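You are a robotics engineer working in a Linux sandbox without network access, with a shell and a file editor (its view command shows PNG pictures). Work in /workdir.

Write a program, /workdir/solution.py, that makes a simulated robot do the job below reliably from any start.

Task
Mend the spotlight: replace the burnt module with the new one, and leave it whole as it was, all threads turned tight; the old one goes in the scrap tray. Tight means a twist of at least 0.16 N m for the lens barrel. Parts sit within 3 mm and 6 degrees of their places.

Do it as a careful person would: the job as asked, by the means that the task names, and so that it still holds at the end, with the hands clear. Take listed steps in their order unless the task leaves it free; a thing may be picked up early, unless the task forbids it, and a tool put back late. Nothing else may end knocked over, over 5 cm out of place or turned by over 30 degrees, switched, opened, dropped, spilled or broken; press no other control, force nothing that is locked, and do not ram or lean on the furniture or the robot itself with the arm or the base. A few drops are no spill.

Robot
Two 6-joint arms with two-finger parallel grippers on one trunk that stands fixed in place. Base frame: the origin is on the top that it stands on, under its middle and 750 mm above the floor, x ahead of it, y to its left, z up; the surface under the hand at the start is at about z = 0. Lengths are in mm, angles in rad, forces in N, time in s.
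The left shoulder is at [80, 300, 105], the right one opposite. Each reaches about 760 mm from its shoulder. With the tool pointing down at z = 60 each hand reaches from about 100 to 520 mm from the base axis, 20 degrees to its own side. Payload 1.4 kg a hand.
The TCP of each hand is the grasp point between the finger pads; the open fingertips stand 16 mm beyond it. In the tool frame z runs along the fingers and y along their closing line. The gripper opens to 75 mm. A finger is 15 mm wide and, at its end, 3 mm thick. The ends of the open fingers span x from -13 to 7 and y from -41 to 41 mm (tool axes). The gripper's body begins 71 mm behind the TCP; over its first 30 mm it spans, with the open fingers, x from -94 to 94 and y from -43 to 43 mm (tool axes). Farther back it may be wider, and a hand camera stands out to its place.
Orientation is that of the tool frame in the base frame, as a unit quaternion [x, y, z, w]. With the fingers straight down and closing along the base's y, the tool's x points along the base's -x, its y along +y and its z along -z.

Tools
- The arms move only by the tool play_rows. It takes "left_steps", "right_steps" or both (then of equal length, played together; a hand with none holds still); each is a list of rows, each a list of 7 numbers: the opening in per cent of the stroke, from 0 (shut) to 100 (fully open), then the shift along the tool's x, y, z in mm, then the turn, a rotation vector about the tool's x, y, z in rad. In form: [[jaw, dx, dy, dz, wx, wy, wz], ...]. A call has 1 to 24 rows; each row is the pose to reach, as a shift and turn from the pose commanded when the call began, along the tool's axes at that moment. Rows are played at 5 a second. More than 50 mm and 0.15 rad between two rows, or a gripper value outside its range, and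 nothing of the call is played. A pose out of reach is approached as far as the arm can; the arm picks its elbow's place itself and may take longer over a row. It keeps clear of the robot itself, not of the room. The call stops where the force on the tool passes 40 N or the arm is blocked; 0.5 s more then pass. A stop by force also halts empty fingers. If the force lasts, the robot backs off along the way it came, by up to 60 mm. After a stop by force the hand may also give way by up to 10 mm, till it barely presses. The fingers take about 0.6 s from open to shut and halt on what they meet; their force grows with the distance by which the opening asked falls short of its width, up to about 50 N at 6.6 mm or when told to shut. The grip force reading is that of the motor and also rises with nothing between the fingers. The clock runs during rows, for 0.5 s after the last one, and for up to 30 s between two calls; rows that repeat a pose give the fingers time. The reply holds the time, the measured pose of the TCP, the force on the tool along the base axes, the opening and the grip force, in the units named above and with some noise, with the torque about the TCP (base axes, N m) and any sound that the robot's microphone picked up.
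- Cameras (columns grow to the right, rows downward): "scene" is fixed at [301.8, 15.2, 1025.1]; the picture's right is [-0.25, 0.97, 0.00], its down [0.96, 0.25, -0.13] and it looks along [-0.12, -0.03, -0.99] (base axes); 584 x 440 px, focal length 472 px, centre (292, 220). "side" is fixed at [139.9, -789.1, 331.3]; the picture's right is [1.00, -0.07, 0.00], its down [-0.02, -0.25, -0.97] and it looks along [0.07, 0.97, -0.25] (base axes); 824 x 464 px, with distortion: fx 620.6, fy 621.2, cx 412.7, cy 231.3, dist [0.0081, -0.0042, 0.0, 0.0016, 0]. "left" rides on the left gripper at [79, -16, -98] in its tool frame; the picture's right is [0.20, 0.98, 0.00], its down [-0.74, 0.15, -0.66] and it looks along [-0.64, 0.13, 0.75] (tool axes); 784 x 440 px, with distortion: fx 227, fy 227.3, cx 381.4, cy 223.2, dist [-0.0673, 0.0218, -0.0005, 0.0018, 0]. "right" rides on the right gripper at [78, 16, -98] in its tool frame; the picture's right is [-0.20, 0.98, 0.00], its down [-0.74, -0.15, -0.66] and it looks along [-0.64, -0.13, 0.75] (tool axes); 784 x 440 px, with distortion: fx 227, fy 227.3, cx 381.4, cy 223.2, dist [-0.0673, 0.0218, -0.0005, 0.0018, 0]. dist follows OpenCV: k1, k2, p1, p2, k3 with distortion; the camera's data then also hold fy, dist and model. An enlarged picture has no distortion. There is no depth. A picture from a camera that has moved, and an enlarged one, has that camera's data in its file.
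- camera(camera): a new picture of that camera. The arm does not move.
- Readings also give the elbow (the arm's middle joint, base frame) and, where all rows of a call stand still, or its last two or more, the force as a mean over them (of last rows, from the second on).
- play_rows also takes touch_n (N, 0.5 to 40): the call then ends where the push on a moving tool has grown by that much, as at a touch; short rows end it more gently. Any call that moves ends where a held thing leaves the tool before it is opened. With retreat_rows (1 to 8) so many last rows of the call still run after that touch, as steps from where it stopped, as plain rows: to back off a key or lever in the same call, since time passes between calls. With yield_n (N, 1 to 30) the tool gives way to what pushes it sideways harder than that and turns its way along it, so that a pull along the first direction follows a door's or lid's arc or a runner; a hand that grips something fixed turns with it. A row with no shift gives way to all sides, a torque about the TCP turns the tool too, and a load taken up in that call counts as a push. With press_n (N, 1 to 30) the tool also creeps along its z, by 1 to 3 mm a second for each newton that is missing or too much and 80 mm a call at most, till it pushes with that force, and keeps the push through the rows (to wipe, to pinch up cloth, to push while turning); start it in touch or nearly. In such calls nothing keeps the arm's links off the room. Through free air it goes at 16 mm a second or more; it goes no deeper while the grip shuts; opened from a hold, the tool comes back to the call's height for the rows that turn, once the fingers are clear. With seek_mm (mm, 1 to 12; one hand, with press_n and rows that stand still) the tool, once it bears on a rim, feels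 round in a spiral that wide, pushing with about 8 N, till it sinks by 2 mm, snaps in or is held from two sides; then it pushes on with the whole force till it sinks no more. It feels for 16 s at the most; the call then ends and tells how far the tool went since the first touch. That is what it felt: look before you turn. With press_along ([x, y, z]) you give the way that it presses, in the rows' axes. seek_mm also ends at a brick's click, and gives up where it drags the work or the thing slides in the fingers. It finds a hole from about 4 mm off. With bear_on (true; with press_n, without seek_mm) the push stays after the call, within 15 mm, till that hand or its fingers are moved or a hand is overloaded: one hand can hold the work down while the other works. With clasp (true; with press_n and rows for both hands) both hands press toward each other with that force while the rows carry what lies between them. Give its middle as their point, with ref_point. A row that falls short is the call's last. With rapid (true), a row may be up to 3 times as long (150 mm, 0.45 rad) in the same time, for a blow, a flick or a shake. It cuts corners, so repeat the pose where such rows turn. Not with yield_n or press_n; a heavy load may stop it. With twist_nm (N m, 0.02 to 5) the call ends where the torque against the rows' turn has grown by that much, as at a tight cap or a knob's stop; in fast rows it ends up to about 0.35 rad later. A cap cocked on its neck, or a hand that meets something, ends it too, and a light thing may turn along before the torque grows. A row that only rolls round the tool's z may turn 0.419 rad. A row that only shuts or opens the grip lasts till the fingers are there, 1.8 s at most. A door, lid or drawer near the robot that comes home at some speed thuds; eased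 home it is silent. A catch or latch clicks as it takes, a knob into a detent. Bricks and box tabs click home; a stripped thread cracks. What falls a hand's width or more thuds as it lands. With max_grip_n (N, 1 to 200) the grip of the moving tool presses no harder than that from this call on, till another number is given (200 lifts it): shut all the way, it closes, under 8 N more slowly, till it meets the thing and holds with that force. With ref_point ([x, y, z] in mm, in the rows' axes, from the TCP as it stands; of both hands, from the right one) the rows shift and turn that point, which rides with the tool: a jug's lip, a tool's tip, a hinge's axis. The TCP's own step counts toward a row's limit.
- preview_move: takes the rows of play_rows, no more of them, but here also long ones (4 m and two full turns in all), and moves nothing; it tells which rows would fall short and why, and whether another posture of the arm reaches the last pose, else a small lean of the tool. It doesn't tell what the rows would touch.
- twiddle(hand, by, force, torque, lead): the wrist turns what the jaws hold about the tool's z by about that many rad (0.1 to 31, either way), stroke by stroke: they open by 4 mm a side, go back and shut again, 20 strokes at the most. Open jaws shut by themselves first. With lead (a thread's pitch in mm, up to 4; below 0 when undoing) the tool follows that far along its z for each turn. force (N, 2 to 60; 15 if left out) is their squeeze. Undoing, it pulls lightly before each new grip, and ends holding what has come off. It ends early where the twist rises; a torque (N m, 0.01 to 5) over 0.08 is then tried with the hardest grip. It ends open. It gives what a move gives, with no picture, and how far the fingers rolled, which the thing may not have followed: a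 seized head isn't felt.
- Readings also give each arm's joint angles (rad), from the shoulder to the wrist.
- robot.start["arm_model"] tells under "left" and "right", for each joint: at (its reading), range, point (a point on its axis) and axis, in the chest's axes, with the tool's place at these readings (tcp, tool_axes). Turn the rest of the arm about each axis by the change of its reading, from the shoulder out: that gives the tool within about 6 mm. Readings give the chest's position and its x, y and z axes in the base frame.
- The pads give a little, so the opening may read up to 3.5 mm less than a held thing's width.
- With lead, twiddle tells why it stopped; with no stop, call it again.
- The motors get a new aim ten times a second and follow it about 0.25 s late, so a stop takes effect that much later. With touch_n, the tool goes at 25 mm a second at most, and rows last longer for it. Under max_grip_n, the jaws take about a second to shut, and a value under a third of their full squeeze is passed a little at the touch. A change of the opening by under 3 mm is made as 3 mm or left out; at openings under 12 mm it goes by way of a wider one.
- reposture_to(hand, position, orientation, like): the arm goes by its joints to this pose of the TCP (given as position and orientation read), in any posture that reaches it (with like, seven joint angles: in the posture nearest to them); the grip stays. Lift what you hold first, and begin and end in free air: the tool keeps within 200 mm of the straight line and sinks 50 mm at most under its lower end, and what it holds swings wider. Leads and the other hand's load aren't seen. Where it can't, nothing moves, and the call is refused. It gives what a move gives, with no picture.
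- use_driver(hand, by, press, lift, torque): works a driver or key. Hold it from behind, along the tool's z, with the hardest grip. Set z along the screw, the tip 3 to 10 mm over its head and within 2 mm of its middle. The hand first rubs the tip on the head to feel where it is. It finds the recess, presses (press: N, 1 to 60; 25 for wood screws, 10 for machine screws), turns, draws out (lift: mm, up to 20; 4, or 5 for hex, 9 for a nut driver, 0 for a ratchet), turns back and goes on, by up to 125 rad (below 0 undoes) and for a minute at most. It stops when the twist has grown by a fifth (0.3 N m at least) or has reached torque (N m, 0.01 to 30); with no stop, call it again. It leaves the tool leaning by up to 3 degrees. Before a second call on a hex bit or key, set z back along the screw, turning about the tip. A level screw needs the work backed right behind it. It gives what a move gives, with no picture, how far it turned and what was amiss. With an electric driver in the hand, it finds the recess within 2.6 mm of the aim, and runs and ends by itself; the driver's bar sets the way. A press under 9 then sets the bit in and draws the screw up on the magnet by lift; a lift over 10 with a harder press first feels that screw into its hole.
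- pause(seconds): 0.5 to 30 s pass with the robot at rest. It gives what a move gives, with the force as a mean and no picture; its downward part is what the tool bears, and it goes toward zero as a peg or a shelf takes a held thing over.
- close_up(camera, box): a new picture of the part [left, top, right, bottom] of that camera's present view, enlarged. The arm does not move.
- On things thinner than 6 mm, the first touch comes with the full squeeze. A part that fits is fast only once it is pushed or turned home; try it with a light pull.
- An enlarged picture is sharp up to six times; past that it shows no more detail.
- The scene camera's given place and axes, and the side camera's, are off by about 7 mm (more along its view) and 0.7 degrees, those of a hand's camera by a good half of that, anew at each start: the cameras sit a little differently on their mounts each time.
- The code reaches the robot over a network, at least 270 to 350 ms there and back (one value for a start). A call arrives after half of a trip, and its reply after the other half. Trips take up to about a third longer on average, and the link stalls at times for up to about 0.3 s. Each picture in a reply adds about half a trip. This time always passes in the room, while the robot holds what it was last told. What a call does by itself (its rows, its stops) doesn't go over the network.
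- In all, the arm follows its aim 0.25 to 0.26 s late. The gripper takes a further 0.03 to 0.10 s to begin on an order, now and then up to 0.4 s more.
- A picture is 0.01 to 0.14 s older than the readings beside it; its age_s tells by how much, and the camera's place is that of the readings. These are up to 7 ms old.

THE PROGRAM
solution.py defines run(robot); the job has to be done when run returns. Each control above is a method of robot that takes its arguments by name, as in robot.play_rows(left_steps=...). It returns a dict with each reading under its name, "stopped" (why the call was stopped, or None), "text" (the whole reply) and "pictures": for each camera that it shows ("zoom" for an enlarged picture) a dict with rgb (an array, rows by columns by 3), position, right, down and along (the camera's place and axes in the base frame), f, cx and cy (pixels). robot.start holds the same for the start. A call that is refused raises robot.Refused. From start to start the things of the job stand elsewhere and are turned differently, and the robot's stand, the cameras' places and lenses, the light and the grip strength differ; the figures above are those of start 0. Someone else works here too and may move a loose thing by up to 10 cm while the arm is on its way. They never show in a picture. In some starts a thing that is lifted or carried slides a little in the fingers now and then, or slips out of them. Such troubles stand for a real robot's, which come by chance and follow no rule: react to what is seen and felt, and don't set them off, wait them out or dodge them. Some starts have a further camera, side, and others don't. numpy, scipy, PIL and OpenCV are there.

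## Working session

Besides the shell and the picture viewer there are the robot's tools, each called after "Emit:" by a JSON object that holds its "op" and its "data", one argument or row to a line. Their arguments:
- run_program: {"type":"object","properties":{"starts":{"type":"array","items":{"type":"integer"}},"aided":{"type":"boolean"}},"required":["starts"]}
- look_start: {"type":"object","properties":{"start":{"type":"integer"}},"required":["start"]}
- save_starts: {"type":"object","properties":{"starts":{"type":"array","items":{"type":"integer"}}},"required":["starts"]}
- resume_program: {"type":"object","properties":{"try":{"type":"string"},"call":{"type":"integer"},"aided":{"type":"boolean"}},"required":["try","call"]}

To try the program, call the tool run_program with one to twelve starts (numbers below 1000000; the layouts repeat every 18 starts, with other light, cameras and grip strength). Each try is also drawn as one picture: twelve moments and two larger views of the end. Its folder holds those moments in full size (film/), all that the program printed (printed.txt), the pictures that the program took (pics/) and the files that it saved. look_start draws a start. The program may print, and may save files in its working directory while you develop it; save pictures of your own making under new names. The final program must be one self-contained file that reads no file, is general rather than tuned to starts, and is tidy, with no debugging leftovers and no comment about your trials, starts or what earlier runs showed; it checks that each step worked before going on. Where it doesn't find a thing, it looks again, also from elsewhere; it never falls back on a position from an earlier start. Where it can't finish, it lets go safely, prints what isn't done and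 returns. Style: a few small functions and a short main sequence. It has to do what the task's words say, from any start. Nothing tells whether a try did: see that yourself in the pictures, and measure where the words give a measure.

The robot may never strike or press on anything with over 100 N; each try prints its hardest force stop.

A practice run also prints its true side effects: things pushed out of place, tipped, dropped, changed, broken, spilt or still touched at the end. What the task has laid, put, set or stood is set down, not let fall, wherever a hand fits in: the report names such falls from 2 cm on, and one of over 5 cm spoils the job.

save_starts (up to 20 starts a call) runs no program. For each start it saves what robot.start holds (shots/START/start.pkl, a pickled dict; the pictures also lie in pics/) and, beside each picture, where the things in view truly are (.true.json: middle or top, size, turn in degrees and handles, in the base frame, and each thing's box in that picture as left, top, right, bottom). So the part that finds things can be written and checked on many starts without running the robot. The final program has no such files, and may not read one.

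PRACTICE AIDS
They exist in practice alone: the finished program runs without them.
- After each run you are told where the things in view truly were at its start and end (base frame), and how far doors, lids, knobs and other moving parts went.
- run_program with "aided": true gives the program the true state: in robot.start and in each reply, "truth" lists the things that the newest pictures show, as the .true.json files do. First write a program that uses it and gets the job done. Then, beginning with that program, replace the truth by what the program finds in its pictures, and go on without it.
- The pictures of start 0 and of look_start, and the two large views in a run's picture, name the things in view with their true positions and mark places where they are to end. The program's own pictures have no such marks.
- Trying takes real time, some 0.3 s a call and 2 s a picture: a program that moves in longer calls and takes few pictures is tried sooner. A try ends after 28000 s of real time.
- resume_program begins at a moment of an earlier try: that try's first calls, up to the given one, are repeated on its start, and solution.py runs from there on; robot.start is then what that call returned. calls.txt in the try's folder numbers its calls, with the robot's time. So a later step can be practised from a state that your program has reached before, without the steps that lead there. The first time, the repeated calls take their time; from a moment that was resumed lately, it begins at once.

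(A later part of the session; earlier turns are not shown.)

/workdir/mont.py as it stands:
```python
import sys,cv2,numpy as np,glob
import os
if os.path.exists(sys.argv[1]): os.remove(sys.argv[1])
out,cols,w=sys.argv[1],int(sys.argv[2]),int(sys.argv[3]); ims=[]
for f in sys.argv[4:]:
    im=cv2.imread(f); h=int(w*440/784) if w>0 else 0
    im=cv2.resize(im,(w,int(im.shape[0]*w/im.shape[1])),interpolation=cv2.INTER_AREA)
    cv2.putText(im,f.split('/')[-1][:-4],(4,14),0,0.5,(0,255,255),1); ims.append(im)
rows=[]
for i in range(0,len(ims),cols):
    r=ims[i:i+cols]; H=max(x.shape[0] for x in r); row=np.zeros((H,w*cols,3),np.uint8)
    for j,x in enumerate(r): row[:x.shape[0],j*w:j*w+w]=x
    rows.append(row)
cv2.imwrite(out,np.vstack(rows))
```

```bash
cd /workdir && for s in 1 3 5; do echo == $s; grep -v '   play' runs/015_start$s/printed.txt | grep -v ' fix ' | cut -c1-170 | awk '/STEP put_aside reflector/{p=1} p' | head -90; done
```

```text
== 1
[26 190s] STEP put_aside reflector cup
[26 190s] plan reflector cup [(0.75, 'right', 20, 67), (0.73, 'right', 20, 52), (0.73, 'right', 20, 82)]
[28 197s] see reflector cup 0.97 [-0.1 -0.7  0.2] [ 0.6 -0.2 -0. ] at [-0.1 -0.7 85.2] [ 0.6 -0.2 -0. ] TRUE [155.0, -67.0] yaw -50.0 tilt 0 z 85.0
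[29 199s] see reflector cup 0.97 [ 0.1 -0.1 -0.1] [-0.1 -0.   0. ] at [-0.1 -0.8 85.1] [ 0.5 -0.2  0. ] TRUE [155.0, -67.0] yaw -50.0 tilt 0 z 85.0
[30 201s] see reflector cup 0.97 [-0.  -0.1 -0. ] [-0.1  0.1  0. ] at [-0.1 -0.9 85.1] [ 0.4 -0.1  0. ] TRUE [155.0, -67.0] yaw -50.0 tilt 0 z 85.0
[31 206s] see reflector cup 0.98 [-0.2  0.1  0.1] [-0.1  0.  -0. ] at [-0.3 -0.8 85.2] [ 0.3 -0.1  0. ] TRUE [155.0, -66.0] yaw -49.0 tilt 0 z 85.0
[32 209s] see reflector cup 0.94 [-0.  0.  0.] [ 0.2 -0.1  0. ] at [  1.1   0.2 113.1] [ 0.4 -0.4 -0.3] TRUE [156.0, -65.0] yaw -50.0 tilt 0 z 113.0
[33 212s] see reflector cup 0.94 [ 0.1 -0.  -0.1] [-0.1  0.2  0. ]  TRUE [282.0, -130.0] yaw -81.0 tilt 0 z 46.0
[34 219s] see reflector cup 0.96 [0.4 0.5 0.5] [ 0.5 -0.1 -0. ]  TRUE [285.0, -131.0] yaw -82.0 tilt 0 z 0.0
[34 219s] STEP scrap burnt module
[34 219s] plan burnt module [(0.76, 'right', 20, 67), (0.73, 'right', 20, 52), (0.73, 'right', 20, 82)]
[36 225s] see burnt module 0.98 [ 0.  -0.3 -0.3] [  0.2   0.1 -90.1] at [ 0.  -0.3 73.7] [  0.2   0.1 -90.1] TRUE [155.0, -66.0] yaw -50.0 tilt 0 z 74.0
[37 227s] see burnt module 0.99 [0. 0. 0.] [ 0.1 -0.1 -0. ] at [ 0.1 -0.2 73.8] [  0.4   0.1 -90.1] TRUE [155.0, -66.0] yaw -50.0 tilt 0 z 74.0
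[38 229s] see burnt module 0.99 [-0.  -0.   0.1] [-0.   0.1 -0. ] at [ 0.1 -0.2 73.9] [  0.3   0.1 -90.2] TRUE [155.0, -66.0] yaw -50.0 tilt 0 z 74.0
[39 234s] see burnt module 0.76 [-0.2  0.4  0.2] [-0.3 -0.2  1.3] at [-0.1  0.2 74.1] [  0.2  -0.3 -88.8] TRUE [155.0, -66.0] yaw -48.0 tilt 0 z 74.0
[40 237s] see burnt module 0.73 [ 0.1  0.1 -0.1] [ 0.  -0.2 -0.1] at [-0.9 -1.9 99.4] [ -0.5  -0.8 -89. ] TRUE [154.0, -68.0] yaw -48.0 tilt 1 z 99.0
[41 241s] see burnt module 0.67 [-0.1 -0.2  0.2] [-0.   0.1 -0. ]  TRUE [209.0, 139.0] yaw -45.0 tilt 0 z 49.0
[42 248s] see burnt module 0.99 [0.2 0.4 0.2] [0.2 0.2 0. ]  TRUE [209.0, 139.0] yaw -45.0 tilt 0 z 4.0
[42 248s] STEP put_on new module
[44 252s] plan new module [(0.74, 'right', 20, -17), (0.74, 'right', 20, 73), (0.71, 'right', 20, -32)]
[45 260s] see new module 1.00 [-3.4  2.1 -1.1] [ 0.2  0.1 -8.9]  TRUE [218.0, -205.0] yaw -7.0 tilt 0 z 0.0
[46 262s] see new module 1.00 [ 0.1 -0.1 -0.1] [-0.1 -0.1  0.1]  TRUE [218.0, -205.0] yaw -7.0 tilt 0 z 0.0
[47 264s] see new module 0.98 [-0.2 -0.2 -0.2] [ 0.1 -0.  -0. ]  TRUE [218.0, -205.0] yaw -7.0 tilt 0 z 0.0
[48 268s] see new module 0.97 [ 0.1 -0.2  0.1] [0.1 0.  0.1]  TRUE [218.0, -205.0] yaw -7.0 tilt 0 z 0.0
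[49 271s] see new module 0.88 [-0.1  0.   0. ] [-0. -0. -0.]  TRUE [214.0, -208.0] yaw -7.0 tilt 1 z 25.0
[51 279s] see new module 0.80 [ 0.1 -0.1  0. ] [-0.1 -0.1  0. ] at [ 1.1 -4.9 93.8] [-0.8  0.6 -0.3] TRUE [156.0, -70.0] yaw 130.0 tilt 1 z 94.0
[51 279s]    miss [-1.1  4.9 -4.8] [ 0.8 -0.6  0.3]
[52 281s] see new module 0.81 [-0. -0. -0.] [0.  0.1 0.1] at [ 0.7  3.5 92.8] [0.6 0.  0.5] TRUE [156.0, -62.0] yaw 131.0 tilt 0 z 93.0
[52 281s]    miss [-0.7 -3.5 -3.8] [-0.6 -0.  -0.5]
[53 283s] see new module 0.82 [-0.  0. -0.] [-0. -0. -0.] at [-1.2  0.1 86.6] [-0.2  0.3  0.2] TRUE [154.0, -66.0] yaw 130.0 tilt 0 z 87.0
[53 283s]    miss [ 1.2 -0.1  2.4] [ 0.2 -0.3 -0.2]
[54 285s] see new module 0.82 [ 0. -0.  0.] [-0.  0.  0.] at [-1.2  0.1 86.6] [-0.2  0.3  0.1] TRUE [154.0, -66.0] yaw 130.0 tilt 0 z 86.0
[54 285s]    miss [ 1.2 -0.1  2.4] [ 0.2 -0.3 -0.1]
[55 287s] see new module 0.82 [ 0. -0.  0.] [ 0.  -0.1 -0.1] at [-1.   0.1 87.5] [-0.  0.  0.] TRUE [154.0, -66.0] yaw 130.0 tilt 0 z 88.0
[55 287s]    miss [ 1.  -0.1  1.5] [ 0. -0. -0.]
[56 287s] see new module 0.80 [-0.   0.1 -0. ] [0.1 0.  0. ] at [-1.1  0.2 87.5] [0.1 0.1 0.1] TRUE [154.0, -66.0] yaw 130.0 tilt 0 z 88.0
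[56 287s]    miss [ 1.1 -0.2 -3.5] [-0.1 -0.1 -0.1]
[57 289s] see new module 0.82 [ 0.  -0.1  0. ] [-0.1  0.  -0. ] at [ 0.6  1.  86.8] [ 0.2 -0.3  0.2] TRUE [156.0, -65.0] yaw 130.0 tilt 0 z 87.0
[57 289s]    miss [-0.6 -1.  -2.8] [-0.2  0.3 -0.2]
[58 291s] see new module 0.85 [-0. -0.  0.] [-0.  0. -0.] at [-0.  -0.2 83.9] [-0. -0.  0.] TRUE [155.0, -66.0] yaw 130.0 tilt 0 z 84.0
[58 291s]    miss [0.  0.2 0.1] [ 0.  0. -0.]
[59 294s] see new module 0.81 [-0.   0.1 -0. ] [ 0.1 -0.   0. ] at [-0.1 -0.4 74.1] [ 0.2 -0.2  0.1] TRUE [155.0, -66.0] yaw 130.0 tilt 0 z 74.0
[60 297s] see new module 0.92 [-0.1  0.2 -0.3] [0.  0.3 0. ] at [-0.2 -0.2 73.8] [0.2 0.1 0.2] TRUE [155.0, -66.0] yaw 130.0 tilt 0 z 74.0
[60 297s] STEP put_on reflector cup
[60 297s] plan reflector cup [(0.73, 'right', 20, 35), (0.7, 'right', 20, 20), (0.7, 'right', 20, 50)]
[61 305s] see reflector cup 0.23 [ -6.  -16.  -29.7] [-8.1  7.  -2.5]  TRUE [244.0, -165.0] yaw -81.0 tilt 0 z 0.0
[61 305s] TROUBLE the reflector cup is not where it should be
[61 312s] find lens barrel 0.71521246 [ 314. -346.    0.] [52.21 55.08 53.6 ]
[61 312s] find reflector cup 0.4823992 [ 392. -264.    0.] [114.69 114.36 106.67]
[61 312s] find burnt module 0.33804527 [208. 118.   0.] [86.61 57.26 38.71]
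[61 312s] TROUBLE no arm can move the reflector cup to its place
[61 315s] find lens barrel 0.71763325 [ 314. -346.    0.] [52.21 54.95 53.6 ]
[61 315s] find reflector cup 0.4824012 [ 392. -264.    0.] [114.65 114.57 106.88]
[61 315s] find burnt module 0.34499454 [208. 118.   0.] [87.58 57.65 39.  ]
[61 315s] TROUBLE no arm can move the reflector cup to its place
[61 317s] find lens barrel 0.7178609 [ 314. -348.    0.] [51.77 54.87 53.24]
[61 317s] find reflector cup 0.48048365 [ 392. -264.    0.] [115.4  114.77 107.23]
[61 317s] find burnt module 0.33347067 [208. 118.   0.] [86.89 56.91 38.37]
[61 317s] TROUBLE no arm can move the reflector cup to its place
Traceback (most recent call last):
  File "solution.py", line 1011, in run
    try: _run(robot)
         ~~~~^^^^^^^
  File "solution.py", line 976, in run
    job.attempt(step, part)
    ~~~~~~~~~~~^^^^^^^^^^^^
  File "solution.py", line 962, in attempt
    return step(part)
  File "solution.py", line 942, in put_on
    self.take(part, at_height(self.body.pose, part.seat), keyed)
    ~~~~~~~~~^^^^^^^^^^^^^^^^^^^^^^^^^^^^^^^^^^^^^^^^^^^^^^^^^^^
  File "solution.py", line 784, in take
    arm, lean, heading = self.plan(part, target, keyed)
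                         ~~~~~~~~~^^^^^^^^^^^^^^^^^^^^^
  File "solution.py", line 669, in plan
    raise Trouble(f"no arm can move the {part.name} to its place")
<run_path>.Trouble: no arm can move the reflector cup to its place

real 625.6717383861542
== 3
[41 282s] STEP put_aside reflector cup
[41 282s] plan reflector cup [(0.8, 'right', 20, 45), (0.77, 'right', 20, 60), (0.74, 'right', 20, 75)]
[43 288s] see reflector cup 0.99 [-0.5 -1.   0.2] [ 0.2 -0.1 -0. ] at [-0.5 -1.  85.2] [ 0.2 -0.1 -0. ] TRUE [206.0, -153.0] yaw -28.0 tilt 0 z 85.0
[44 291s] see reflector cup 0.97 [ 0.   0.  -0.1] [ 0.1 -0.1 -0. ] at [-0.4 -0.9 85.1] [ 0.2 -0.2 -0. ] TRUE [206.0, -153.0] yaw -28.0 tilt 0 z 85.0
[45 293s] see reflector cup 0.98 [ 0.1  0.1 -0. ] [ 0.1 -0.1  0.1] at [-0.3 -0.9 85. ] [ 0.3 -0.3  0.1] TRUE [206.0, -153.0] yaw -28.0 tilt 0 z 85.0
[46 298s] see reflector cup 0.97 [-0.5  1.3  0.1] [-0.  -0.1 -0. ] at [-0.9  0.4 85.2] [ 0.3 -0.4  0.1] TRUE [206.0, -152.0] yaw -30.0 tilt 0 z 85.0
[47 301s] see reflector cup 0.98 [ 0.1  0.1 -0. ] [ 0.1 -0.1  0. ] at [ -0.5  -0.1 113.5] [ 0.2 -0.6  0. ] TRUE [206.0, -152.0] yaw -30.0 tilt 0 z 113.0
[48 306s] see reflector cup 1.00 [ 0.  -0.  -0.1] [-0.1  0.2  0. ]  TRUE [277.0, -14.0] yaw -52.0 tilt 0 z 49.0
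[49 313s] see reflector cup 0.94 [0.5 0.3 0.4] [0.2 0.3 0. ]  TRUE [277.0, -15.0] yaw -52.0 tilt 0 z 0.0
[49 313s] STEP scrap burnt module
[49 313s] plan burnt module [(0.57, 'right', 30, 60), (0.55, 'right', 30, 75), (0.52, 'right', 30, 90)]
[51 321s] see burnt module 0.98 [-0.2  0.3 -0.3] [  0.3   0.  -89.8] at [-0.2  0.3 73.7] [  0.3   0.  -89.8] TRUE [206.0, -152.0] yaw -27.0 tilt 0 z 74.0
[52 324s] see burnt module 0.98 [-0.  -0.   0.1] [-0.1  0.1  0.1] at [-0.2  0.3 73.8] [  0.2   0.  -89.7] TRUE [206.0, -152.0] yaw -27.0 tilt 0 z 74.0
[53 326s] see burnt module 0.76 [-0.  -0.   0.1] [-0.1 -0.  -0. ] at [-0.3  0.2 73.9] [  0.2  -0.1 -89.7] TRUE [206.0, -152.0] yaw -27.0 tilt 0 z 74.0
[54 331s] see burnt module 0.70 [ 0.4 -0.4  0.2] [ 0.   0.1 -0.1] at [ 0.2 -0.2 74.1] [  0.1   0.  -89.8] TRUE [207.0, -152.0] yaw -27.0 tilt 0 z 74.0
[55 334s] see burnt module 0.69 [ 0.1  0.1 -0.1] [ 0.  -0.  -0.1] at [ -0.7  -2.  102.3] [ -0.9  -0.2 -90. ] TRUE [206.0, -154.0] yaw -27.0 tilt 1 z 102.0
[56 340s] see burnt module 0.83 [-0.  -0.1  0.1] [-0.   0.   0.2]  TRUE [218.0, 226.0] yaw -12.0 tilt 3 z 23.0
[57 348s] see burnt module 0.99 [-0.   0.6 -0.9] [ 1.   0.6 -0.1]  TRUE [220.0, 233.0] yaw -13.0 tilt 0 z 4.0
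[57 348s] STEP put_on new module
[59 354s] plan new module [(0.61, 'left', 20, -66), (0.58, 'left', 20, -51), (0.56, 'left', 20, -36)]
[60 363s] mount left [ 75.36 -17.87 -92.56] [0.38, 0.81, 0.81, 0.35, 0.44]
[61 372s] see new module 0.99 [-2.8 -1.   4.7] [ -3.4  -1.  -42.6]  TRUE [221.0, 116.0] yaw -40.0 tilt 0 z 0.0
[62 374s] see new module 0.99 [-0.9 -0.1 -0.1] [-0.1  0.  -0.2]  TRUE [221.0, 116.0] yaw -40.0 tilt 0 z 0.0
[63 376s] see new module 0.99 [ 0.1  0.6 -0. ] [-0.   0.1  0.1]  TRUE [221.0, 116.0] yaw -40.0 tilt 0 z 0.0
[64 381s] see new module 1.00 [-1.2  0.5 -0.1] [ 0.1 -0.2 -0.1]  TRUE [219.0, 115.0] yaw -40.0 tilt 0 z 0.0
[65 384s] see new module 0.96 [-0. -0. -0.] [ 0.   0.  -0.1]  TRUE [217.0, 118.0] yaw -40.0 tilt 1 z 14.0
[67 390s] see new module 0.97 [-0.1  0.1  0. ] [ 0.1 -0.  -0. ] at [ 7.3  2.2 89.6] [   3.     3.5 -177.1] TRUE [214.0, -151.0] yaw -25.0 tilt 3 z 88.0
[67 390s]    miss [-7.3 -2.2 -0.6] [-2.2  2.  -2.8]
[68 392s] see new module 0.94 [ 0.1 -0.1  0.5] [-0.3 -0.2  0.1] at [ 2.5  0.8 81.3] [   1.2    2.4 -178.6] TRUE [209.0, -152.0] yaw -26.0 tilt 2 z 81.0
[68 392s]    miss [-2.5 -0.8  7.7] [-1.5  0.7 -1.4]
[69 394s] see new module 0.97 [-0.  0.  0.] [0. 0. 0.] at [-2.9  1.9 81.6] [  0.8  -1.5 179.9] TRUE [204.0, -151.0] yaw -28.0 tilt 1 z 81.0
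[69 394s]    miss [ 2.9 -1.9  7.4] [-0.9 -0.5  0.1]
[70 396s] see new module 0.96 [ 0. -0. -0.] [-0. -0. -0.] at [-2.4 -0.1 86.9] [  0.4  -0.2 179.8] TRUE [204.0, -152.0] yaw -28.0 tilt 1 z 87.0
[70 396s]    miss [2.4 0.1 2.1] [-0.1 -0.2  0.2]
[71 398s] see new module 0.96 [-0.  0.  0.] [0.1 0.  0. ] at [-1.9 -0.4 89.4] [  0.1  -0.  179.4] TRUE [205.0, -153.0] yaw -28.0 tilt 0 z 89.0
[71 398s]    miss [ 1.9  0.4 -0.4] [-0.  -0.1  0.6]
[72 398s] see new module 0.96 [-0.  0.  0.] [0. 0. 0.] at [-2.  -0.4 89.5] [  0.2  -0.1 179.4] TRUE [205.0, -153.0] yaw -28.0 tilt 0 z 89.0
[72 398s]    miss [ 2.   0.4 -5.5] [-0.  -0.1  0.6]
[73 401s] see new module 0.95 [ 0. -0. -0.] [-0. -0. -0.] at [-0.1 -1.9 88. ] [ -0.    0.5 179.6] TRUE [207.0, -154.0] yaw -28.0 tilt 0 z 88.0
[73 401s]    miss [ 0.1  1.9 -4. ] [0.3 0.  0.4]
[74 403s] see new module 0.94 [-0.  -0.1 -0. ] [-0.1  0.  -0.1] at [-0.2  0.3 82.5] [  0.2   0.1 179.6] TRUE [206.0, -152.0] yaw -28.0 tilt 0 z 82.0
[74 403s]    miss [ 0.2 -0.3  1.5] [ 0.1 -0.1  0.4]
[75 406s] see new module 0.99 [0. 0. 0.] [ 0.  -0.1  0.1] at [-0.1  0.4 74.4] [ -0.2   0.8 179.6] TRUE [206.0, -152.0] yaw -28.0 tilt 1 z 74.0
[76 410s] see new module 0.95 [ 0.1 -0.  -0.3] [ 0.5 -0.1  0. ] at [ 0.   0.4 74.1] [ -0.3   0.1 179.6] TRUE [207.0, -152.0] yaw -28.0 tilt 0 z 74.0
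[76 410s] STEP put_on reflector cup
[76 410s] plan reflector cup [(0.61, 'left', 20, -57), (0.59, 'left', 20, -72), (0.59, 'left', 20, -42)]
[77 416s] see reflector cup 0.97 [ 0.6  1.9 -2.8] [-0.5 -0.6 -0. ]  TRUE [277.0, -15.0] yaw -52.0 tilt 0 z 0.0
[78 418s] see reflector cup 0.96 [-1.1 -0.2  0.1] [ 0. -0.  0.]  TRUE [277.0, -15.0] yaw -52.0 tilt 0 z 0.0
[79 420s] see reflector cup 0.99 [-0.4  0.2 -0. ] [-0. -0. -0.]  TRUE [277.0, -15.0] yaw -52.0 tilt 0 z 0.0
[80 425s] see reflector cup 1.00 [0.3 0.2 0.2] [0.  0.1 0. ]  TRUE [278.0, -14.0] yaw -52.0 tilt 0 z 0.0
[81 428s] see reflector cup 0.97 [-0.  0.  0.] [-0. -0.  0.]  TRUE [277.0, -12.0] yaw -52.0 tilt 2 z 17.0
[83 432s] see reflector cup 0.97 [-0.   0.1  0.1] [-0.1 -0.1  0. ] at [  3.5   1.4 105.6] [  -0.5   -0.8 -127.8] TRUE [210.0, -151.0] yaw -67.0 tilt 1 z 105.0
[83 432s]    miss [-3.5 -1.4 -6.6] [ 0.8 -0.1 -0.5]
[84 434s] see reflector cup 0.95 [ 0. -0. -0.] [0. 0. 0.] at [ 0.1  0.5 98.8] [  -0.4    0.4 -128.2] TRUE [207.0, -152.0] yaw -68.0 tilt 1 z 98.0
[84 434s]    miss [-0.1 -0.5  0.2] [-0.1 -0.4 -0.1]
[85 434s] see reflector cup 0.95 [ 0.  0. -0.] [ 0. -0. -0.] at [ 0.1  0.6 98.8] [  -0.3    0.4 -128.1] TRUE [207.0, -152.0] yaw -68.0 tilt 1 z 98.0
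[85 434s]    miss [-0.1 -0.6 -4.8] [-0.2 -0.4 -0.1]
[86 437s] see reflector cup 0.94 [-0. -0.  0.] [-0.   0.1  0. ] at [-0.5  0.1 92.3] [  -0.2    0.7 -128.1] TRUE [206.0, -152.0] yaw -68.0 tilt 1 z 92.0
[86 437s]    miss [ 0.5 -0.1  1.7] [-0.4 -0.4 -0.1]
[87 439s] see reflector cup 0.89 [-0.1  0.3  0.1] [1.  0.5 0. ] at [-0.8  0.8 87.5] [   0.5    2.1 -128.2] TRUE [206.0, -152.0] yaw -68.0 tilt 2 z 87.0
[87 439s]    miss [ 0.8 -0.8  6.5] [-1.7 -0.4 -0.1]
[88 441s] see reflector cup 0.89 [-0. -0. -0.] [0. 0. 0.] at [-0.6  0.2 89.5] [   0.4    0.6 -128.2] TRUE [206.0, -152.0] yaw -68.0 tilt 1 z 89.0
[88 441s]    miss [ 0.6 -0.2  4.5] [-0.6  0.   0. ]
[89 443s] see reflector cup 0.89 [0. 0. 0.] [ 0. -0. -0.] at [-0.7  0.2 90.9] [   0.3    0.5 -128.3] TRUE [206.0, -152.0] yaw -68.0 tilt 1 z 91.0
[89 443s]    miss [ 0.7 -0.2  3.1] [-0.5  0.   0. ]
[90 445s] see reflector cup 0.91 [ 0.  -0.1 -0. ] [-0. -0.  0.] at [-0.3 -1.6 96.8] [   0.1   -0.8 -128.4] TRUE [206.0, -154.0] yaw -68.0 tilt 0 z 97.0
[90 445s]    miss [ 0.3  1.6 -2.8] [0.5 0.3 0.1]
[91 447s] see reflector cup 0.92 [-0.  0.  0.] [-0.  0.  0.] at [-0.9  0.3 97.4] [   0.2   -0.3 -128.2] TRUE [206.0, -152.0] yaw -68.0 tilt 0 z 97.0
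[91 447s]    miss [ 0.9 -0.3 -3.4] [ 0.1  0.3 -0. ]
[92 449s] see reflector cup 0.94 [-0.  0.  0.] [ 0. -0. -0.] at [-0.8  0.2 97.5] [   0.2   -0.3 -128.3] TRUE [206.0, -152.0] yaw -68.0 tilt 0 z 97.0
[92 449s]    miss [ 0.8 -0.2 -3.5] [0.2 0.2 0. ]
[93 453s] see reflector cup 0.97 [-0.1  0.1  0.2] [ 0.3  0.2 -0. ] at [-0.  -0.6 85.2] [  -0.4   -0.4 -128.3] TRUE [207.0, -153.0] yaw -67.0 tilt 0 z 85.0
[94 457s] see reflector cup 0.96 [ 0.2 -0.1 -0.3] [ 0.3 -0.2  0. ] at [ 0.1 -0.8 84.9] [  -0.    -0.2 -128.3] TRUE [207.0, -153.0] yaw -67.0 tilt 0 z 85.0
[94 457s] STEP put_on lens barrel
[94 457s] plan lens barrel [(0.62, 'right', 20, 13), (0.6, 'right', 20, -2), (0.6, 'right', 20, 28)]
[95 472s] see lens barrel 0.94 [ 1.9  1.8 -0.5] [ 0.  -0.1  0. ]  TRUE [335.0, -224.0] yaw -109.0 tilt 0 z 0.0
[96 474s] see lens barrel 0.94 [-0.7  0.4  0.2] [ 0.1 -0.   0. ]  TRUE [335.0, -224.0] yaw -109.0 tilt 0 z 0.0
[97 477s] see lens barrel 0.95 [-0.7 -0.2  0. ] [0. 0. 0.]  TRUE [335.0, -224.0] yaw -109.0 tilt 0 z 0.0
[98 481s] see lens barrel 0.91 [ 0.3 -0.6  0.1] [ 0.1 -0.   0. ]  TRUE [336.0, -225.0] yaw -109.0 tilt 0 z 0.0
[99 483s] see lens barrel 0.95 [-0. -0.  0.] [-0.  0. -0.]  TRUE [328.0, -229.0] yaw -109.0 tilt 2 z 19.0
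[101 488s] see lens barrel 0.85 [ 0.1  0.  -0.1] [-0. -0.  0.] at [ -3.6  -4.5 115.1] [  -0.5   -2.2 -144.3] TRUE [203.0, -156.0] yaw -77.0 tilt 2 z 114.0
[101 488s]    miss [3.6 4.5 0.1] [1.7 0.1 0.4]
[102 490s] see lens barrel 0.85 [-0.  0. -0.] [0. 0. 0.] at [ -1.4   1.1 115.4] [  -0.1   -0.1 -143.8] TRUE [205.0, -151.0] yaw -77.0 tilt 0 z 116.0
[102 490s]    miss [ 1.4 -1.1 -0.2] [ 0.1 -0.1 -0.2]
[103 490s] see lens barrel 0.85 [ 0. -0. -0.] [-0.  0.  0.] at [ -1.4   1.  115.4] [  -0.1   -0.1 -143.8] TRUE [205.0, -151.0] yaw -77.0 tilt 0 z 115.0
[103 490s]    miss [ 1.4 -1.  -5.2] [ 0.1 -0.1 -0.2]
[104 493s] see lens barrel 0.85 [-0.  0.  0.] [ 0. -0.  0.] at [ -0.4  -1.1 110.1] [  -0.2   -0.1 -143.8] TRUE [206.0, -153.0] yaw -77.0 tilt 0 z 110.0
[104 493s]    miss [0.4 1.1 0.1] [ 0.2 -0.1 -0.2]
[105 495s] see lens barrel 0.87 [-0.  0. -0.] [-0.  0.  0.] at [  0.   -0.7 109.3] [  -0.1   -0.1 -143.6] TRUE [206.0, -153.0] yaw -77.0 tilt 0 z 109.0
[105 495s]    miss [-0.   0.7  0.9] [ 0.1 -0.  -0.3]
== 5
[29 213s] STEP put_aside reflector cup
[29 213s] plan reflector cup [(0.68, 'right', 20, 70), (0.66, 'right', 20, 55), (0.66, 'right', 20, 85)]
[31 218s] see reflector cup 0.92 [-0.1 -1.  -0. ] [ 0.1 -0.1  0. ] at [-0.1 -1.  85. ] [ 0.1 -0.1  0. ] TRUE [157.0, -1.0] yaw -140.0 tilt 0 z 85.0
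[32 221s] see reflector cup 0.94 [0.  0.1 0. ] [ 0.2 -0.1  0. ] at [-0.1 -0.8 85. ] [ 0.3 -0.2  0. ] TRUE [157.0, -1.0] yaw -140.0 tilt 0 z 85.0
[33 223s] see reflector cup 0.99 [ 0. -0.  0.] [ 0.1 -0.1  1.8] at [-0.1 -0.9 85. ] [ 0.4 -0.2  1.8] TRUE [157.0, -1.0] yaw -140.0 tilt 0 z 85.0
[34 228s] see reflector cup 0.98 [-0.4  0.1  0.1] [-0. -0.  0.] at [-0.5 -0.7 85.1] [ 0.4 -0.2  1.8] TRUE [157.0, -1.0] yaw -140.0 tilt 0 z 85.0
[35 231s] see reflector cup 1.00 [ 0.   0.2 -0. ] [ 0.2 -0.   0. ] at [ -0.4  -2.1 109.7] [ 0.  -0.3  1.8] TRUE [157.0, -2.0] yaw -140.0 tilt 0 z 109.0
[36 235s] see reflector cup 0.72 [ 0.  -0.  -0.1] [-0.1  0.3 -0. ]  TRUE [395.0, -146.0] yaw 173.0 tilt 1 z 53.0
[37 243s] see reflector cup 0.97 [-0.1 -1.2  0.8] [-1.1  0.7 -0. ]  TRUE [397.0, -147.0] yaw 173.0 tilt 0 z 0.0
[37 243s] STEP scrap burnt module
[37 243s] plan burnt module [(0.58, 'left', 20, -70), (0.55, 'left', 20, -85), (0.55, 'left', 20, -55)]
[38 251s] mount left [ 79.52 -14.44 -99.98] [0.29, 0.52, 0.86, 0.84, 0.38]
[39 261s] TROUBLE the spotlight is not where it was
[39 270s] find new module 0.9653064 [ 290. -198.    0.] [191.32 186.97 151.24]
[39 270s] find lens barrel 0.6773718 [316. -80.   0.] [59.33 62.92 62.14]
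[39 270s] find reflector cup 0.53738564 [ 414. -150.    0.] [89.38 97.35 94.23]
[39 270s] plan burnt module [(0.68, 'left', 20, -70), (0.65, 'left', 20, -85), (0.65, 'left', 20, -55)]
[40 280s] TROUBLE the spotlight is not where it was
[40 290s] find new module 0.96454155 [ 290. -198.    0.] [191.21 186.92 151.  ]
[40 290s] find lens barrel 0.6833375 [316. -80.   0.] [59.32 62.81 62.07]
[40 290s] find reflector cup 0.5506008 [ 414. -150.    0.] [90.96 99.08 95.83]
[40 290s] plan burnt module [(0.68, 'left', 20, -70), (0.65, 'left', 20, -85), (0.65, 'left', 20, -55)]
[42 300s] see burnt module 0.99 [ 0.  -0.8 -0.5] [-0.3 -0.1 -0. ] at [ 0.  -0.8 73.5] [-0.3 -0.1 -0. ] TRUE [157.0, -1.0] yaw -138.0 tilt 0 z 74.0
[43 302s] see burnt module 0.99 [-0. -0. -0.] [-0.  0. -0.] at [-0.  -0.8 73.5] [-0.3 -0.  -0. ] TRUE [157.0, -1.0] yaw -138.0 tilt 0 z 74.0
[44 305s] see burnt module 0.93 [ 0.  -0.1  0.1] [-0.  -0.1  0.2] at [ 0.  -1.  73.6] [-0.3 -0.1  0.2] TRUE [157.0, -1.0] yaw -138.0 tilt 0 z 74.0
[45 309s] see burnt module 0.69 [0.3 0.4 0.4] [-0.2  0.6  0.1] at [ 0.3 -0.6 74. ] [-0.5  0.5  0.2] TRUE [157.0, -1.0] yaw -137.0 tilt 1 z 74.0
[46 312s] see burnt module 0.68 [ 0.1 -0.2 -0.1] [ 0. -0. -0.] at [ 0.2  0.  99. ] [0.1 0.7 0.3] TRUE [157.0, 0.0] yaw -137.0 tilt 1 z 99.0
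[47 318s] see burnt module 0.85 [-0.3  0.   0.2] [0.  0.  0.1]  TRUE [262.0, 243.0] yaw -84.0 tilt 1 z 53.0
[48 325s] see burnt module 0.99 [-0.1  0.6 -0.3] [-0.4  0.3  0.1]  TRUE [262.0, 243.0] yaw -84.0 tilt 0 z 4.0
[48 325s] STEP put_on new module
[50 330s] plan new module [(0.64, 'right', 20, 24), (0.62, 'right', 20, 39), (0.61, 'right', 20, 9)]
[51 346s] see new module 1.00 [ 1.4 -4.5 -5.2] [-1.3  0.6 27.8]  TRUE [286.0, -195.0] yaw -151.0 tilt 0 z 0.0
[52 348s] see new module 0.99 [-0.2  0.4 -0.1] [ 0.   0.1 -0.1]  TRUE [286.0, -195.0] yaw -151.0 tilt 0 z 0.0
[53 350s] see new module 0.98 [-0.1  0.7  0.1] [ 0.  -0.1 -0.1]  TRUE [286.0, -195.0] yaw -151.0 tilt 0 z 0.0
[54 355s] see new module 0.99 [ 0.8 -2.   0.1] [-0.2 -0.   0.2]  TRUE [287.0, -197.0] yaw -151.0 tilt 0 z 0.0
[55 358s] see new module 0.92 [-0.  0. -0.] [-0.  0.  0.]  TRUE [283.0, -199.0] yaw -151.0 tilt 1 z 24.0
[57 364s] see new module 0.98 [ 0.1  0.1 -0. ] [ 0.1 -0.1 -0. ] at [-2.3 -4.  90.3] [-0.9  0.6  0.8] TRUE [155.0, -4.0] yaw -137.0 tilt 1 z 90.0
[57 364s]    miss [ 2.3  4.  -1.3] [ 0.9 -0.6 -0.8]
[58 366s] see new module 0.98 [-0.1 -0.   0. ] [0.  0.  0.1] at [ 0.6  2.  91.3] [ 0.4 -0.1  0.7] TRUE [158.0, 1.0] yaw -137.0 tilt 0 z 91.0
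[58 366s]    miss [-0.6 -2.  -2.3] [-0.4  0.1 -0.7]
[59 368s] see new module 0.98 [-0.  0.  0.] [-0. -0.  0.] at [ 1.1  2.  91. ] [ 0.5 -0.3  0.1] TRUE [158.0, 1.0] yaw -138.0 tilt 0 z 91.0
[59 368s]    miss [-1.1 -2.  -2. ] [-0.5  0.3 -0.1]
[60 370s] see new module 0.97 [ 0.  0. -0.] [ 0. -0. -0.] at [ 0.7  1.2 89.6] [ 0.3 -0.1 -0.3] TRUE [158.0, 1.0] yaw -138.0 tilt 0 z 89.0
[60 370s]    miss [-0.7 -1.2 -0.6] [-0.3  0.1  0.3]
[61 370s] see new module 0.98 [-0.  0.  0.] [0. 0. 0.] at [ 0.7  1.1 89.5] [ 0.3 -0.1 -0.3] TRUE [158.0, 1.0] yaw -138.0 tilt 0 z 89.0
[61 370s]    miss [-0.7 -1.1 -5.5] [-0.3  0.1  0.3]
[62 373s] see new module 0.98 [-0.1 -0.   0. ] [-0.  0.  0.] at [-0.1 -1.8 82.7] [-0.2 -0.  -0.1] TRUE [157.0, -2.0] yaw -138.0 tilt 0 z 82.0
[62 373s]    miss [0.1 1.8 1.3] [0.2 0.  0.1]
[63 375s] see new module 0.98 [-0.1 -0.1  0. ] [-0.1  0.  -0. ] at [-0.2 -2.  81.4] [-0.6  0.1 -0.1] TRUE [157.0, -2.0] yaw -138.0 tilt 1 z 81.0
[63 375s]    miss [0.2 2.  2.6] [ 0.6 -0.1  0.1]
[64 377s] see new module 0.98 [-0.  0.  0.] [0. 0. 0.] at [-0.1 -1.8 81.4] [-0.5  0.2 -0.1] TRUE [157.0, -2.0] yaw -138.0 tilt 1 z 81.0
[64 377s]    miss [0.1 1.8 2.6] [ 0.5 -0.2  0.1]
[65 379s] see new module 0.98 [ 0.  0. -0.] [ 0. -0. -0.] at [ 0.3 -1.7 81.6] [-0.5 -0.1 -0.1] TRUE [157.0, -2.0] yaw -138.0 tilt 1 z 81.0
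[65 379s]    miss [-0.3  1.7  2.4] [0.5 0.1 0.1]
[66 381s] see new module 0.98 [ 0.1  0.1 -0.1] [ 0.1 -0.   0. ] at [ 1.1  1.2 84.5] [ 0.2 -0.2 -0.1] TRUE [158.0, 1.0] yaw -138.0 tilt 0 z 84.0
[66 381s]    miss [-1.1 -1.2 -0.5] [-0.2  0.2  0.1]
[67 383s] see new module 0.98 [ 0.  0. -0.] [ 0. -0.  0.] at [ 1.2  1.3 84.6] [ 0.2 -0.2 -0.1] TRUE [158.0, 1.0] yaw -138.0 tilt 0 z 85.0
[67 383s]    miss [-1.2 -1.3 -0.6] [-0.2  0.2  0.1]
[68 385s] see new module 0.98 [-0. -0.  0.] [-0.  0. -0.] at [ 0.6  0.7 84.5] [ 0.1  0.  -0.1] TRUE [158.0, 0.0] yaw -138.0 tilt 0 z 84.0
[68 385s]    miss [-0.6 -0.7 -0.5] [-0.1 -0.   0.1]
[69 389s] see new module 0.97 [ 0. -0.  0.] [-0. -0.  0.] at [ 0.3 -0.3 74.2] [ 0.1 -0.  -0. ] TRUE [157.0, -1.0] yaw -138.0 tilt 0 z 74.0
[70 393s] see new module 0.96 [ 0.1  0.1 -0.2] [ 0.  -0.3 -0.1] at [ 0.4 -0.2 74. ] [ 0.2 -0.3 -0.1] TRUE [157.0, -1.0] yaw -138.0 tilt 0 z 74.0
[70 393s] STEP put_on reflector cup
[70 393s] plan reflector cup [(0.61, 'right', 20, 23), (0.59, 'right', 20, 8), (0.59, 'right', 20, 38)]
[71 401s] see reflector cup 0.95 [-9.3 -5.2 -5.2] [-1.1  0.1 -0.5]  TRUE [397.0, -147.0] yaw 173.0 tilt 0 z 0.0
[72 403s] see reflector cup 0.98 [-0.2  0.7  0. ] [-0.1  0.1  0.1]  TRUE [397.0, -147.0] yaw 173.0 tilt 0 z 0.0
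[73 405s] see reflector cup 0.98 [-0.3  0.9 -0.3] [-0.  0. -0.]  TRUE [397.0, -147.0] yaw 173.0 tilt 0 z 0.0
[74 410s] see reflector cup 0.98 [-0.1 -0.9  0.6] [ 0.2  0.1 -0. ]  TRUE [398.0, -148.0] yaw 173.0 tilt 0 z 0.0
[75 413s] see reflector cup 0.94 [ 0.1  0.  -0.1] [ 0.  0. -0.]  TRUE [395.0, -149.0] yaw 173.0 tilt 1 z 23.0
[77 418s] see reflector cup 1.00 [-0.   0.1  0.1] [ 0.3 -0.2  0. ] at [  0.1   0.6 107.5] [ 0.5 -0.3  4.5] TRUE [157.0, 0.0] yaw -140.0 tilt 0 z 108.0
[77 418s]    miss [-0.1 -0.6 -8.5] [-0.5  0.3  0.1]
[78 420s] see reflector cup 0.98 [-0. -0.  0.] [-0.  0.  0.] at [-0.2 -0.1 99.4] [ 0.2 -0.2  4.3] TRUE [157.0, -1.0] yaw -140.0 tilt 0 z 99.0
[78 420s]    miss [ 0.2  0.1 -0.4] [-0.2  0.2  0.3]
[79 420s] see reflector cup 0.98 [-0. -0.  0.] [-0.  0.  0.] at [-0.2 -0.2 99.4] [ 0.2 -0.2  4.3] TRUE [157.0, -1.0] yaw -140.0 tilt 0 z 99.0
[79 420s]    miss [ 0.2  0.2 -5.4] [-0.2  0.2  0.3]
[80 423s] see reflector cup 0.98 [-0. -0.  0.] [-0.  0.  0.] at [-0.1  0.  93.9] [-0.2 -0.   4.4] TRUE [157.0, 0.0] yaw -140.0 tilt 1 z 94.0
[80 423s]    miss [ 0.1 -0.   0.1] [0.2 0.  0.2]
[81 426s] see reflector cup 1.00 [-0.2 -0.3  1.5] [ 0.5  0.3 -0. ] at [ 0.2  0.5 85.1] [0.4 0.2 4.4] TRUE [157.0, 0.0] yaw -139.0 tilt 0 z 85.0
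[82 430s] see reflector cup 0.94 [ 0.1  0.1 -0.3] [-0.  -0.4  0. ] at [ 0.3  0.6 84.9] [ 0.4 -0.2  4.5] TRUE [157.0, 0.0] yaw -139.0 tilt 0 z 85.0
[82 430s] STEP put_on lens barrel
[82 430s] plan lens barrel [(0.66, 'right', 20, 41), (0.64, 'right', 20, 26), (0.64, 'right', 20, 56)]
[83 435s] see lens barrel 0.91 [-15.9  -4.7  -3.9] [-0.7 -0.1  1.1]  TRUE [290.0, -78.0] yaw 144.0 tilt 0 z 0.0
[84 438s] see lens barrel 0.89 [-1.2  1.7  0.3] [-0.  -0.1  0. ]  TRUE [290.0, -78.0] yaw 144.0 tilt 0 z 0.0
[85 440s] see lens barrel 0.95 [-0.4  0.8  0.1] [ 0. -0. -0.]  TRUE [290.0, -78.0] yaw 144.0 tilt 0 z 0.0
[86 444s] see lens barrel 0.89 [ 0.3 -0.9 -0.2] [ 0.1  0.2 -0. ]  TRUE [291.0, -78.0] yaw 144.0 tilt 0 z 0.0
[87 447s] see lens barrel 0.89 [-0.1  0.   0. ] [ 0.  0. -0.]  TRUE [287.0, -81.0] yaw 144.0 tilt 2 z 17.0
[89 450s] see lens barrel 0.91 [ 0.   0.1 -0.1] [ 0.  0. -0.] at [  1.7  -3.9 116.5] [ -1.1   0.2 -12. ] TRUE [159.0, -4.0] yaw 173.0 tilt 1 z 116.0
[89 450s]    miss [-1.7  3.9 -1.3] [ 1.1 -0.3  0.6]
[90 453s] see lens barrel 0.91 [-0. -0. -0.] [-0. -0.  0.] at [ -0.1   0.9 115. ] [ -0.1   0.  -11.3] TRUE [157.0, 0.0] yaw 174.0 tilt 0 z 115.0
[90 453s]    miss [ 0.1 -0.9  0.2] [ 0.1 -0.  -0.1]
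```

```bash
cd /workdir && cat tools.py | head -60; cat s2.py; ls runs/015_start2/pics; grep -v '   play' runs/015_start5/printed.txt | grep -E '^\[(39|40|41|42) ' | cut -c1-200; python3 mont.py v/a.png 2 800 runs/015_start5/p038.jpg runs/015_start5/p039.jpg runs/015_start5/p040.jpg runs/015_start5/p041.jpg
```

```text
exec(open('/workdir/solution.py').read()); import glob,sys
def refine(views,model,G,free,widths=(8,6,5,4,3,3,2,2,2)):
    for w in widths:
        A=np.eye(len(free))*5.0; b=np.zeros(len(free))
        for v in views:
            s,T,scr=v[:3]; T,sh=s.fit(T,lambda e:model(e,G),scr,widths=(w,)); v[1]=T; v[3:]=[sh]
            eye=inv(T)[:3,3]; E0=model(eye,G); E,u,n=s.outline(T,lambda e:E0,scr)
            ok=np.array([(E0==r).all(1).argmax() for r in E]); d,q=s.steps(E,u,n,w); X=apply(T,E[:,:3])
            g=np.c_[n,-(n*X[:,:2]).sum(1)/X[:,2]]*s.f/X[:,2:]@T[:3,:3]; J=np.c_[g,np.cross(E[:,:3],g)]
            K=np.array([((model(eye,{**G,k:G[k]+1e-6})[ok,:3]-E[:,:3])/1e-6*g).sum(1) for k in free]).T
            sg=max(.7,w/2); k=q/(1+(d/sg)**2)**2
            P=np.linalg.inv(J.T@(J*k[:,None])+np.eye(6)*1e-6); B=K.T@(J*k[:,None])
            A+=K.T@(K*k[:,None])-B@P@B.T; b+=K.T@(k*d)-B@P@(J.T@(k*d))
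        x=np.linalg.solve(A,b); x*=min(1,1.0/abs(x).max())
        for k,dx in zip(free,x): G[k]+=float(dx)
    print({k:round(G[k],2) for k in G}); print('sd',dict(zip(free,(np.sqrt(np.diag(np.linalg.inv(A)))*.5).round(2).tolist())))
def load(run): return {e['n']:e for e in pickle.load(open(f'/workdir/runs/{run}/log.pkl','rb'))}
def fscreens(e):
    a=Arm.__new__(Arm); a.mount=e['mount']; a.opening=e['opening']; return a.finger_screens()
def draw(s,T,shape,scr=()):
    T,sh=s.fit(T,shape,scr,widths=(2,)); im=s.rgb[:,:,::-1].copy(); dev_draw(T,im); cv2.putText(im,'%.2f'%sh,(5,430),0,.7,(0,255,255),2); return im
def sheet(ims,cols=3,k=.8,name='v/a.png'):
    ims=[cv2.resize(i,None,fx=k,fy=k,interpolation=cv2.INTER_AREA) for i in ims]; ims+=[0*ims[0]]*(-len(ims)%cols)
    cv2.imwrite('/workdir/'+name,np.vstack([np.hstack(ims[i:i+cols]) for i in range(0,len(ims),cols)]))
exec(open('solution.py').read()); import json
for i in range(18):
    s=pickle.load(open(f'shots/{i}/start.pkl','rb'))
    class R:
        start=s
        def close_up(self,camera,box): return {'pictures':{'zoom':s['pictures'][camera]}}
    t={x['name']:x for x in json.load(open(f'shots/{i}/pics/000_scene.true.json'))['things']}
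    j=Job(R()); j.rest=lambda a:None; dev_image=lambda *a:None; t0=time.time()
    try: j.survey()
    except Trouble as e: print(i,e); continue
    print(i,*[(th.pose[:2,3]-t[n]['centre'][:2]).round() for th,n in((j.body,'spotlight body'),(j.new,'new module'),(j.tray,'scrap tray'))],np.degrees(wrap(yaw_of(j.body.pose)-np.radians(t['spotlight body']['yaw']),np.pi/2)).round(),time.time()-t0)
    try:
        a,l,h=j.plan(j.barrel); j.arm=a; print('   sweep',np.degrees(np.array(j.sweep(l))-a.bearing(j.body.pose)),j.free_spot(a)[:2,3]); j.stack=[j.burnt]; j.plan(j.burnt,j.tray.pose); j.stack=[]
        for y in (0,.8,1.6,2.4): j.plan(j.new,upright(j.body.pose[:3,3]+74*UP,y),True)
    except Trouble as e: print(i,e)
    print(time.time()-t0)
000_left.json
000_left.png
000_right.json
000_right.png
000_scene.json
000_scene.png
000_side.json
000_side.png
004_zoom.json
004_zoom.png
005_zoom.json
005_zoom.png
006_zoom.json
006_zoom.png
007_zoom.json
007_zoom.png
[39 261s] fix 0.47 [  0.5 -17.2   4.7] [-1.8 -3.   0.2]
[39 261s] TROUBLE the spotlight is not where it was
[39 270s] find new module 0.9653064 [ 290. -198.    0.] [191.32 186.97 151.24]
[39 270s] find lens barrel 0.6773718 [316. -80.   0.] [59.33 62.92 62.14]
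[39 270s] find reflector cup 0.53738564 [ 414. -150.    0.] [89.38 97.35 94.23]
[39 270s] plan burnt module [(0.68, 'left', 20, -70), (0.65, 'left', 20, -85), (0.65, 'left', 20, -55)]
[40 280s] fix 0.49 [  0.2 -17.2   5.1] [-1.7 -2.9  0.1]
[40 280s] TROUBLE the spotlight is not where it was
[40 290s] find new module 0.96454155 [ 290. -198.    0.] [191.21 186.92 151.  ]
[40 290s] find lens barrel 0.6833375 [316. -80.   0.] [59.32 62.81 62.07]
[40 290s] find reflector cup 0.5506008 [ 414. -150.    0.] [90.96 99.08 95.83]
[40 290s] plan burnt module [(0.68, 'left', 20, -70), (0.65, 'left', 20, -85), (0.65, 'left', 20, -55)]
[41 300s] fix 0.89 [  2.1 -18.    1.7] [-2.3 -3.2  0.1]
[42 300s] fix 0.86 [ 0. -0.  0.] [ 0.  -0.  -0.1]
[42 300s] see burnt module 0.99 [ 0.  -0.8 -0.5] [-0.3 -0.1 -0. ] at [ 0.  -0.8 73.5] [-0.3 -0.1 -0. ] TRUE [157.0, -1.0] yaw -138.0 tilt 0 z 74.0
```

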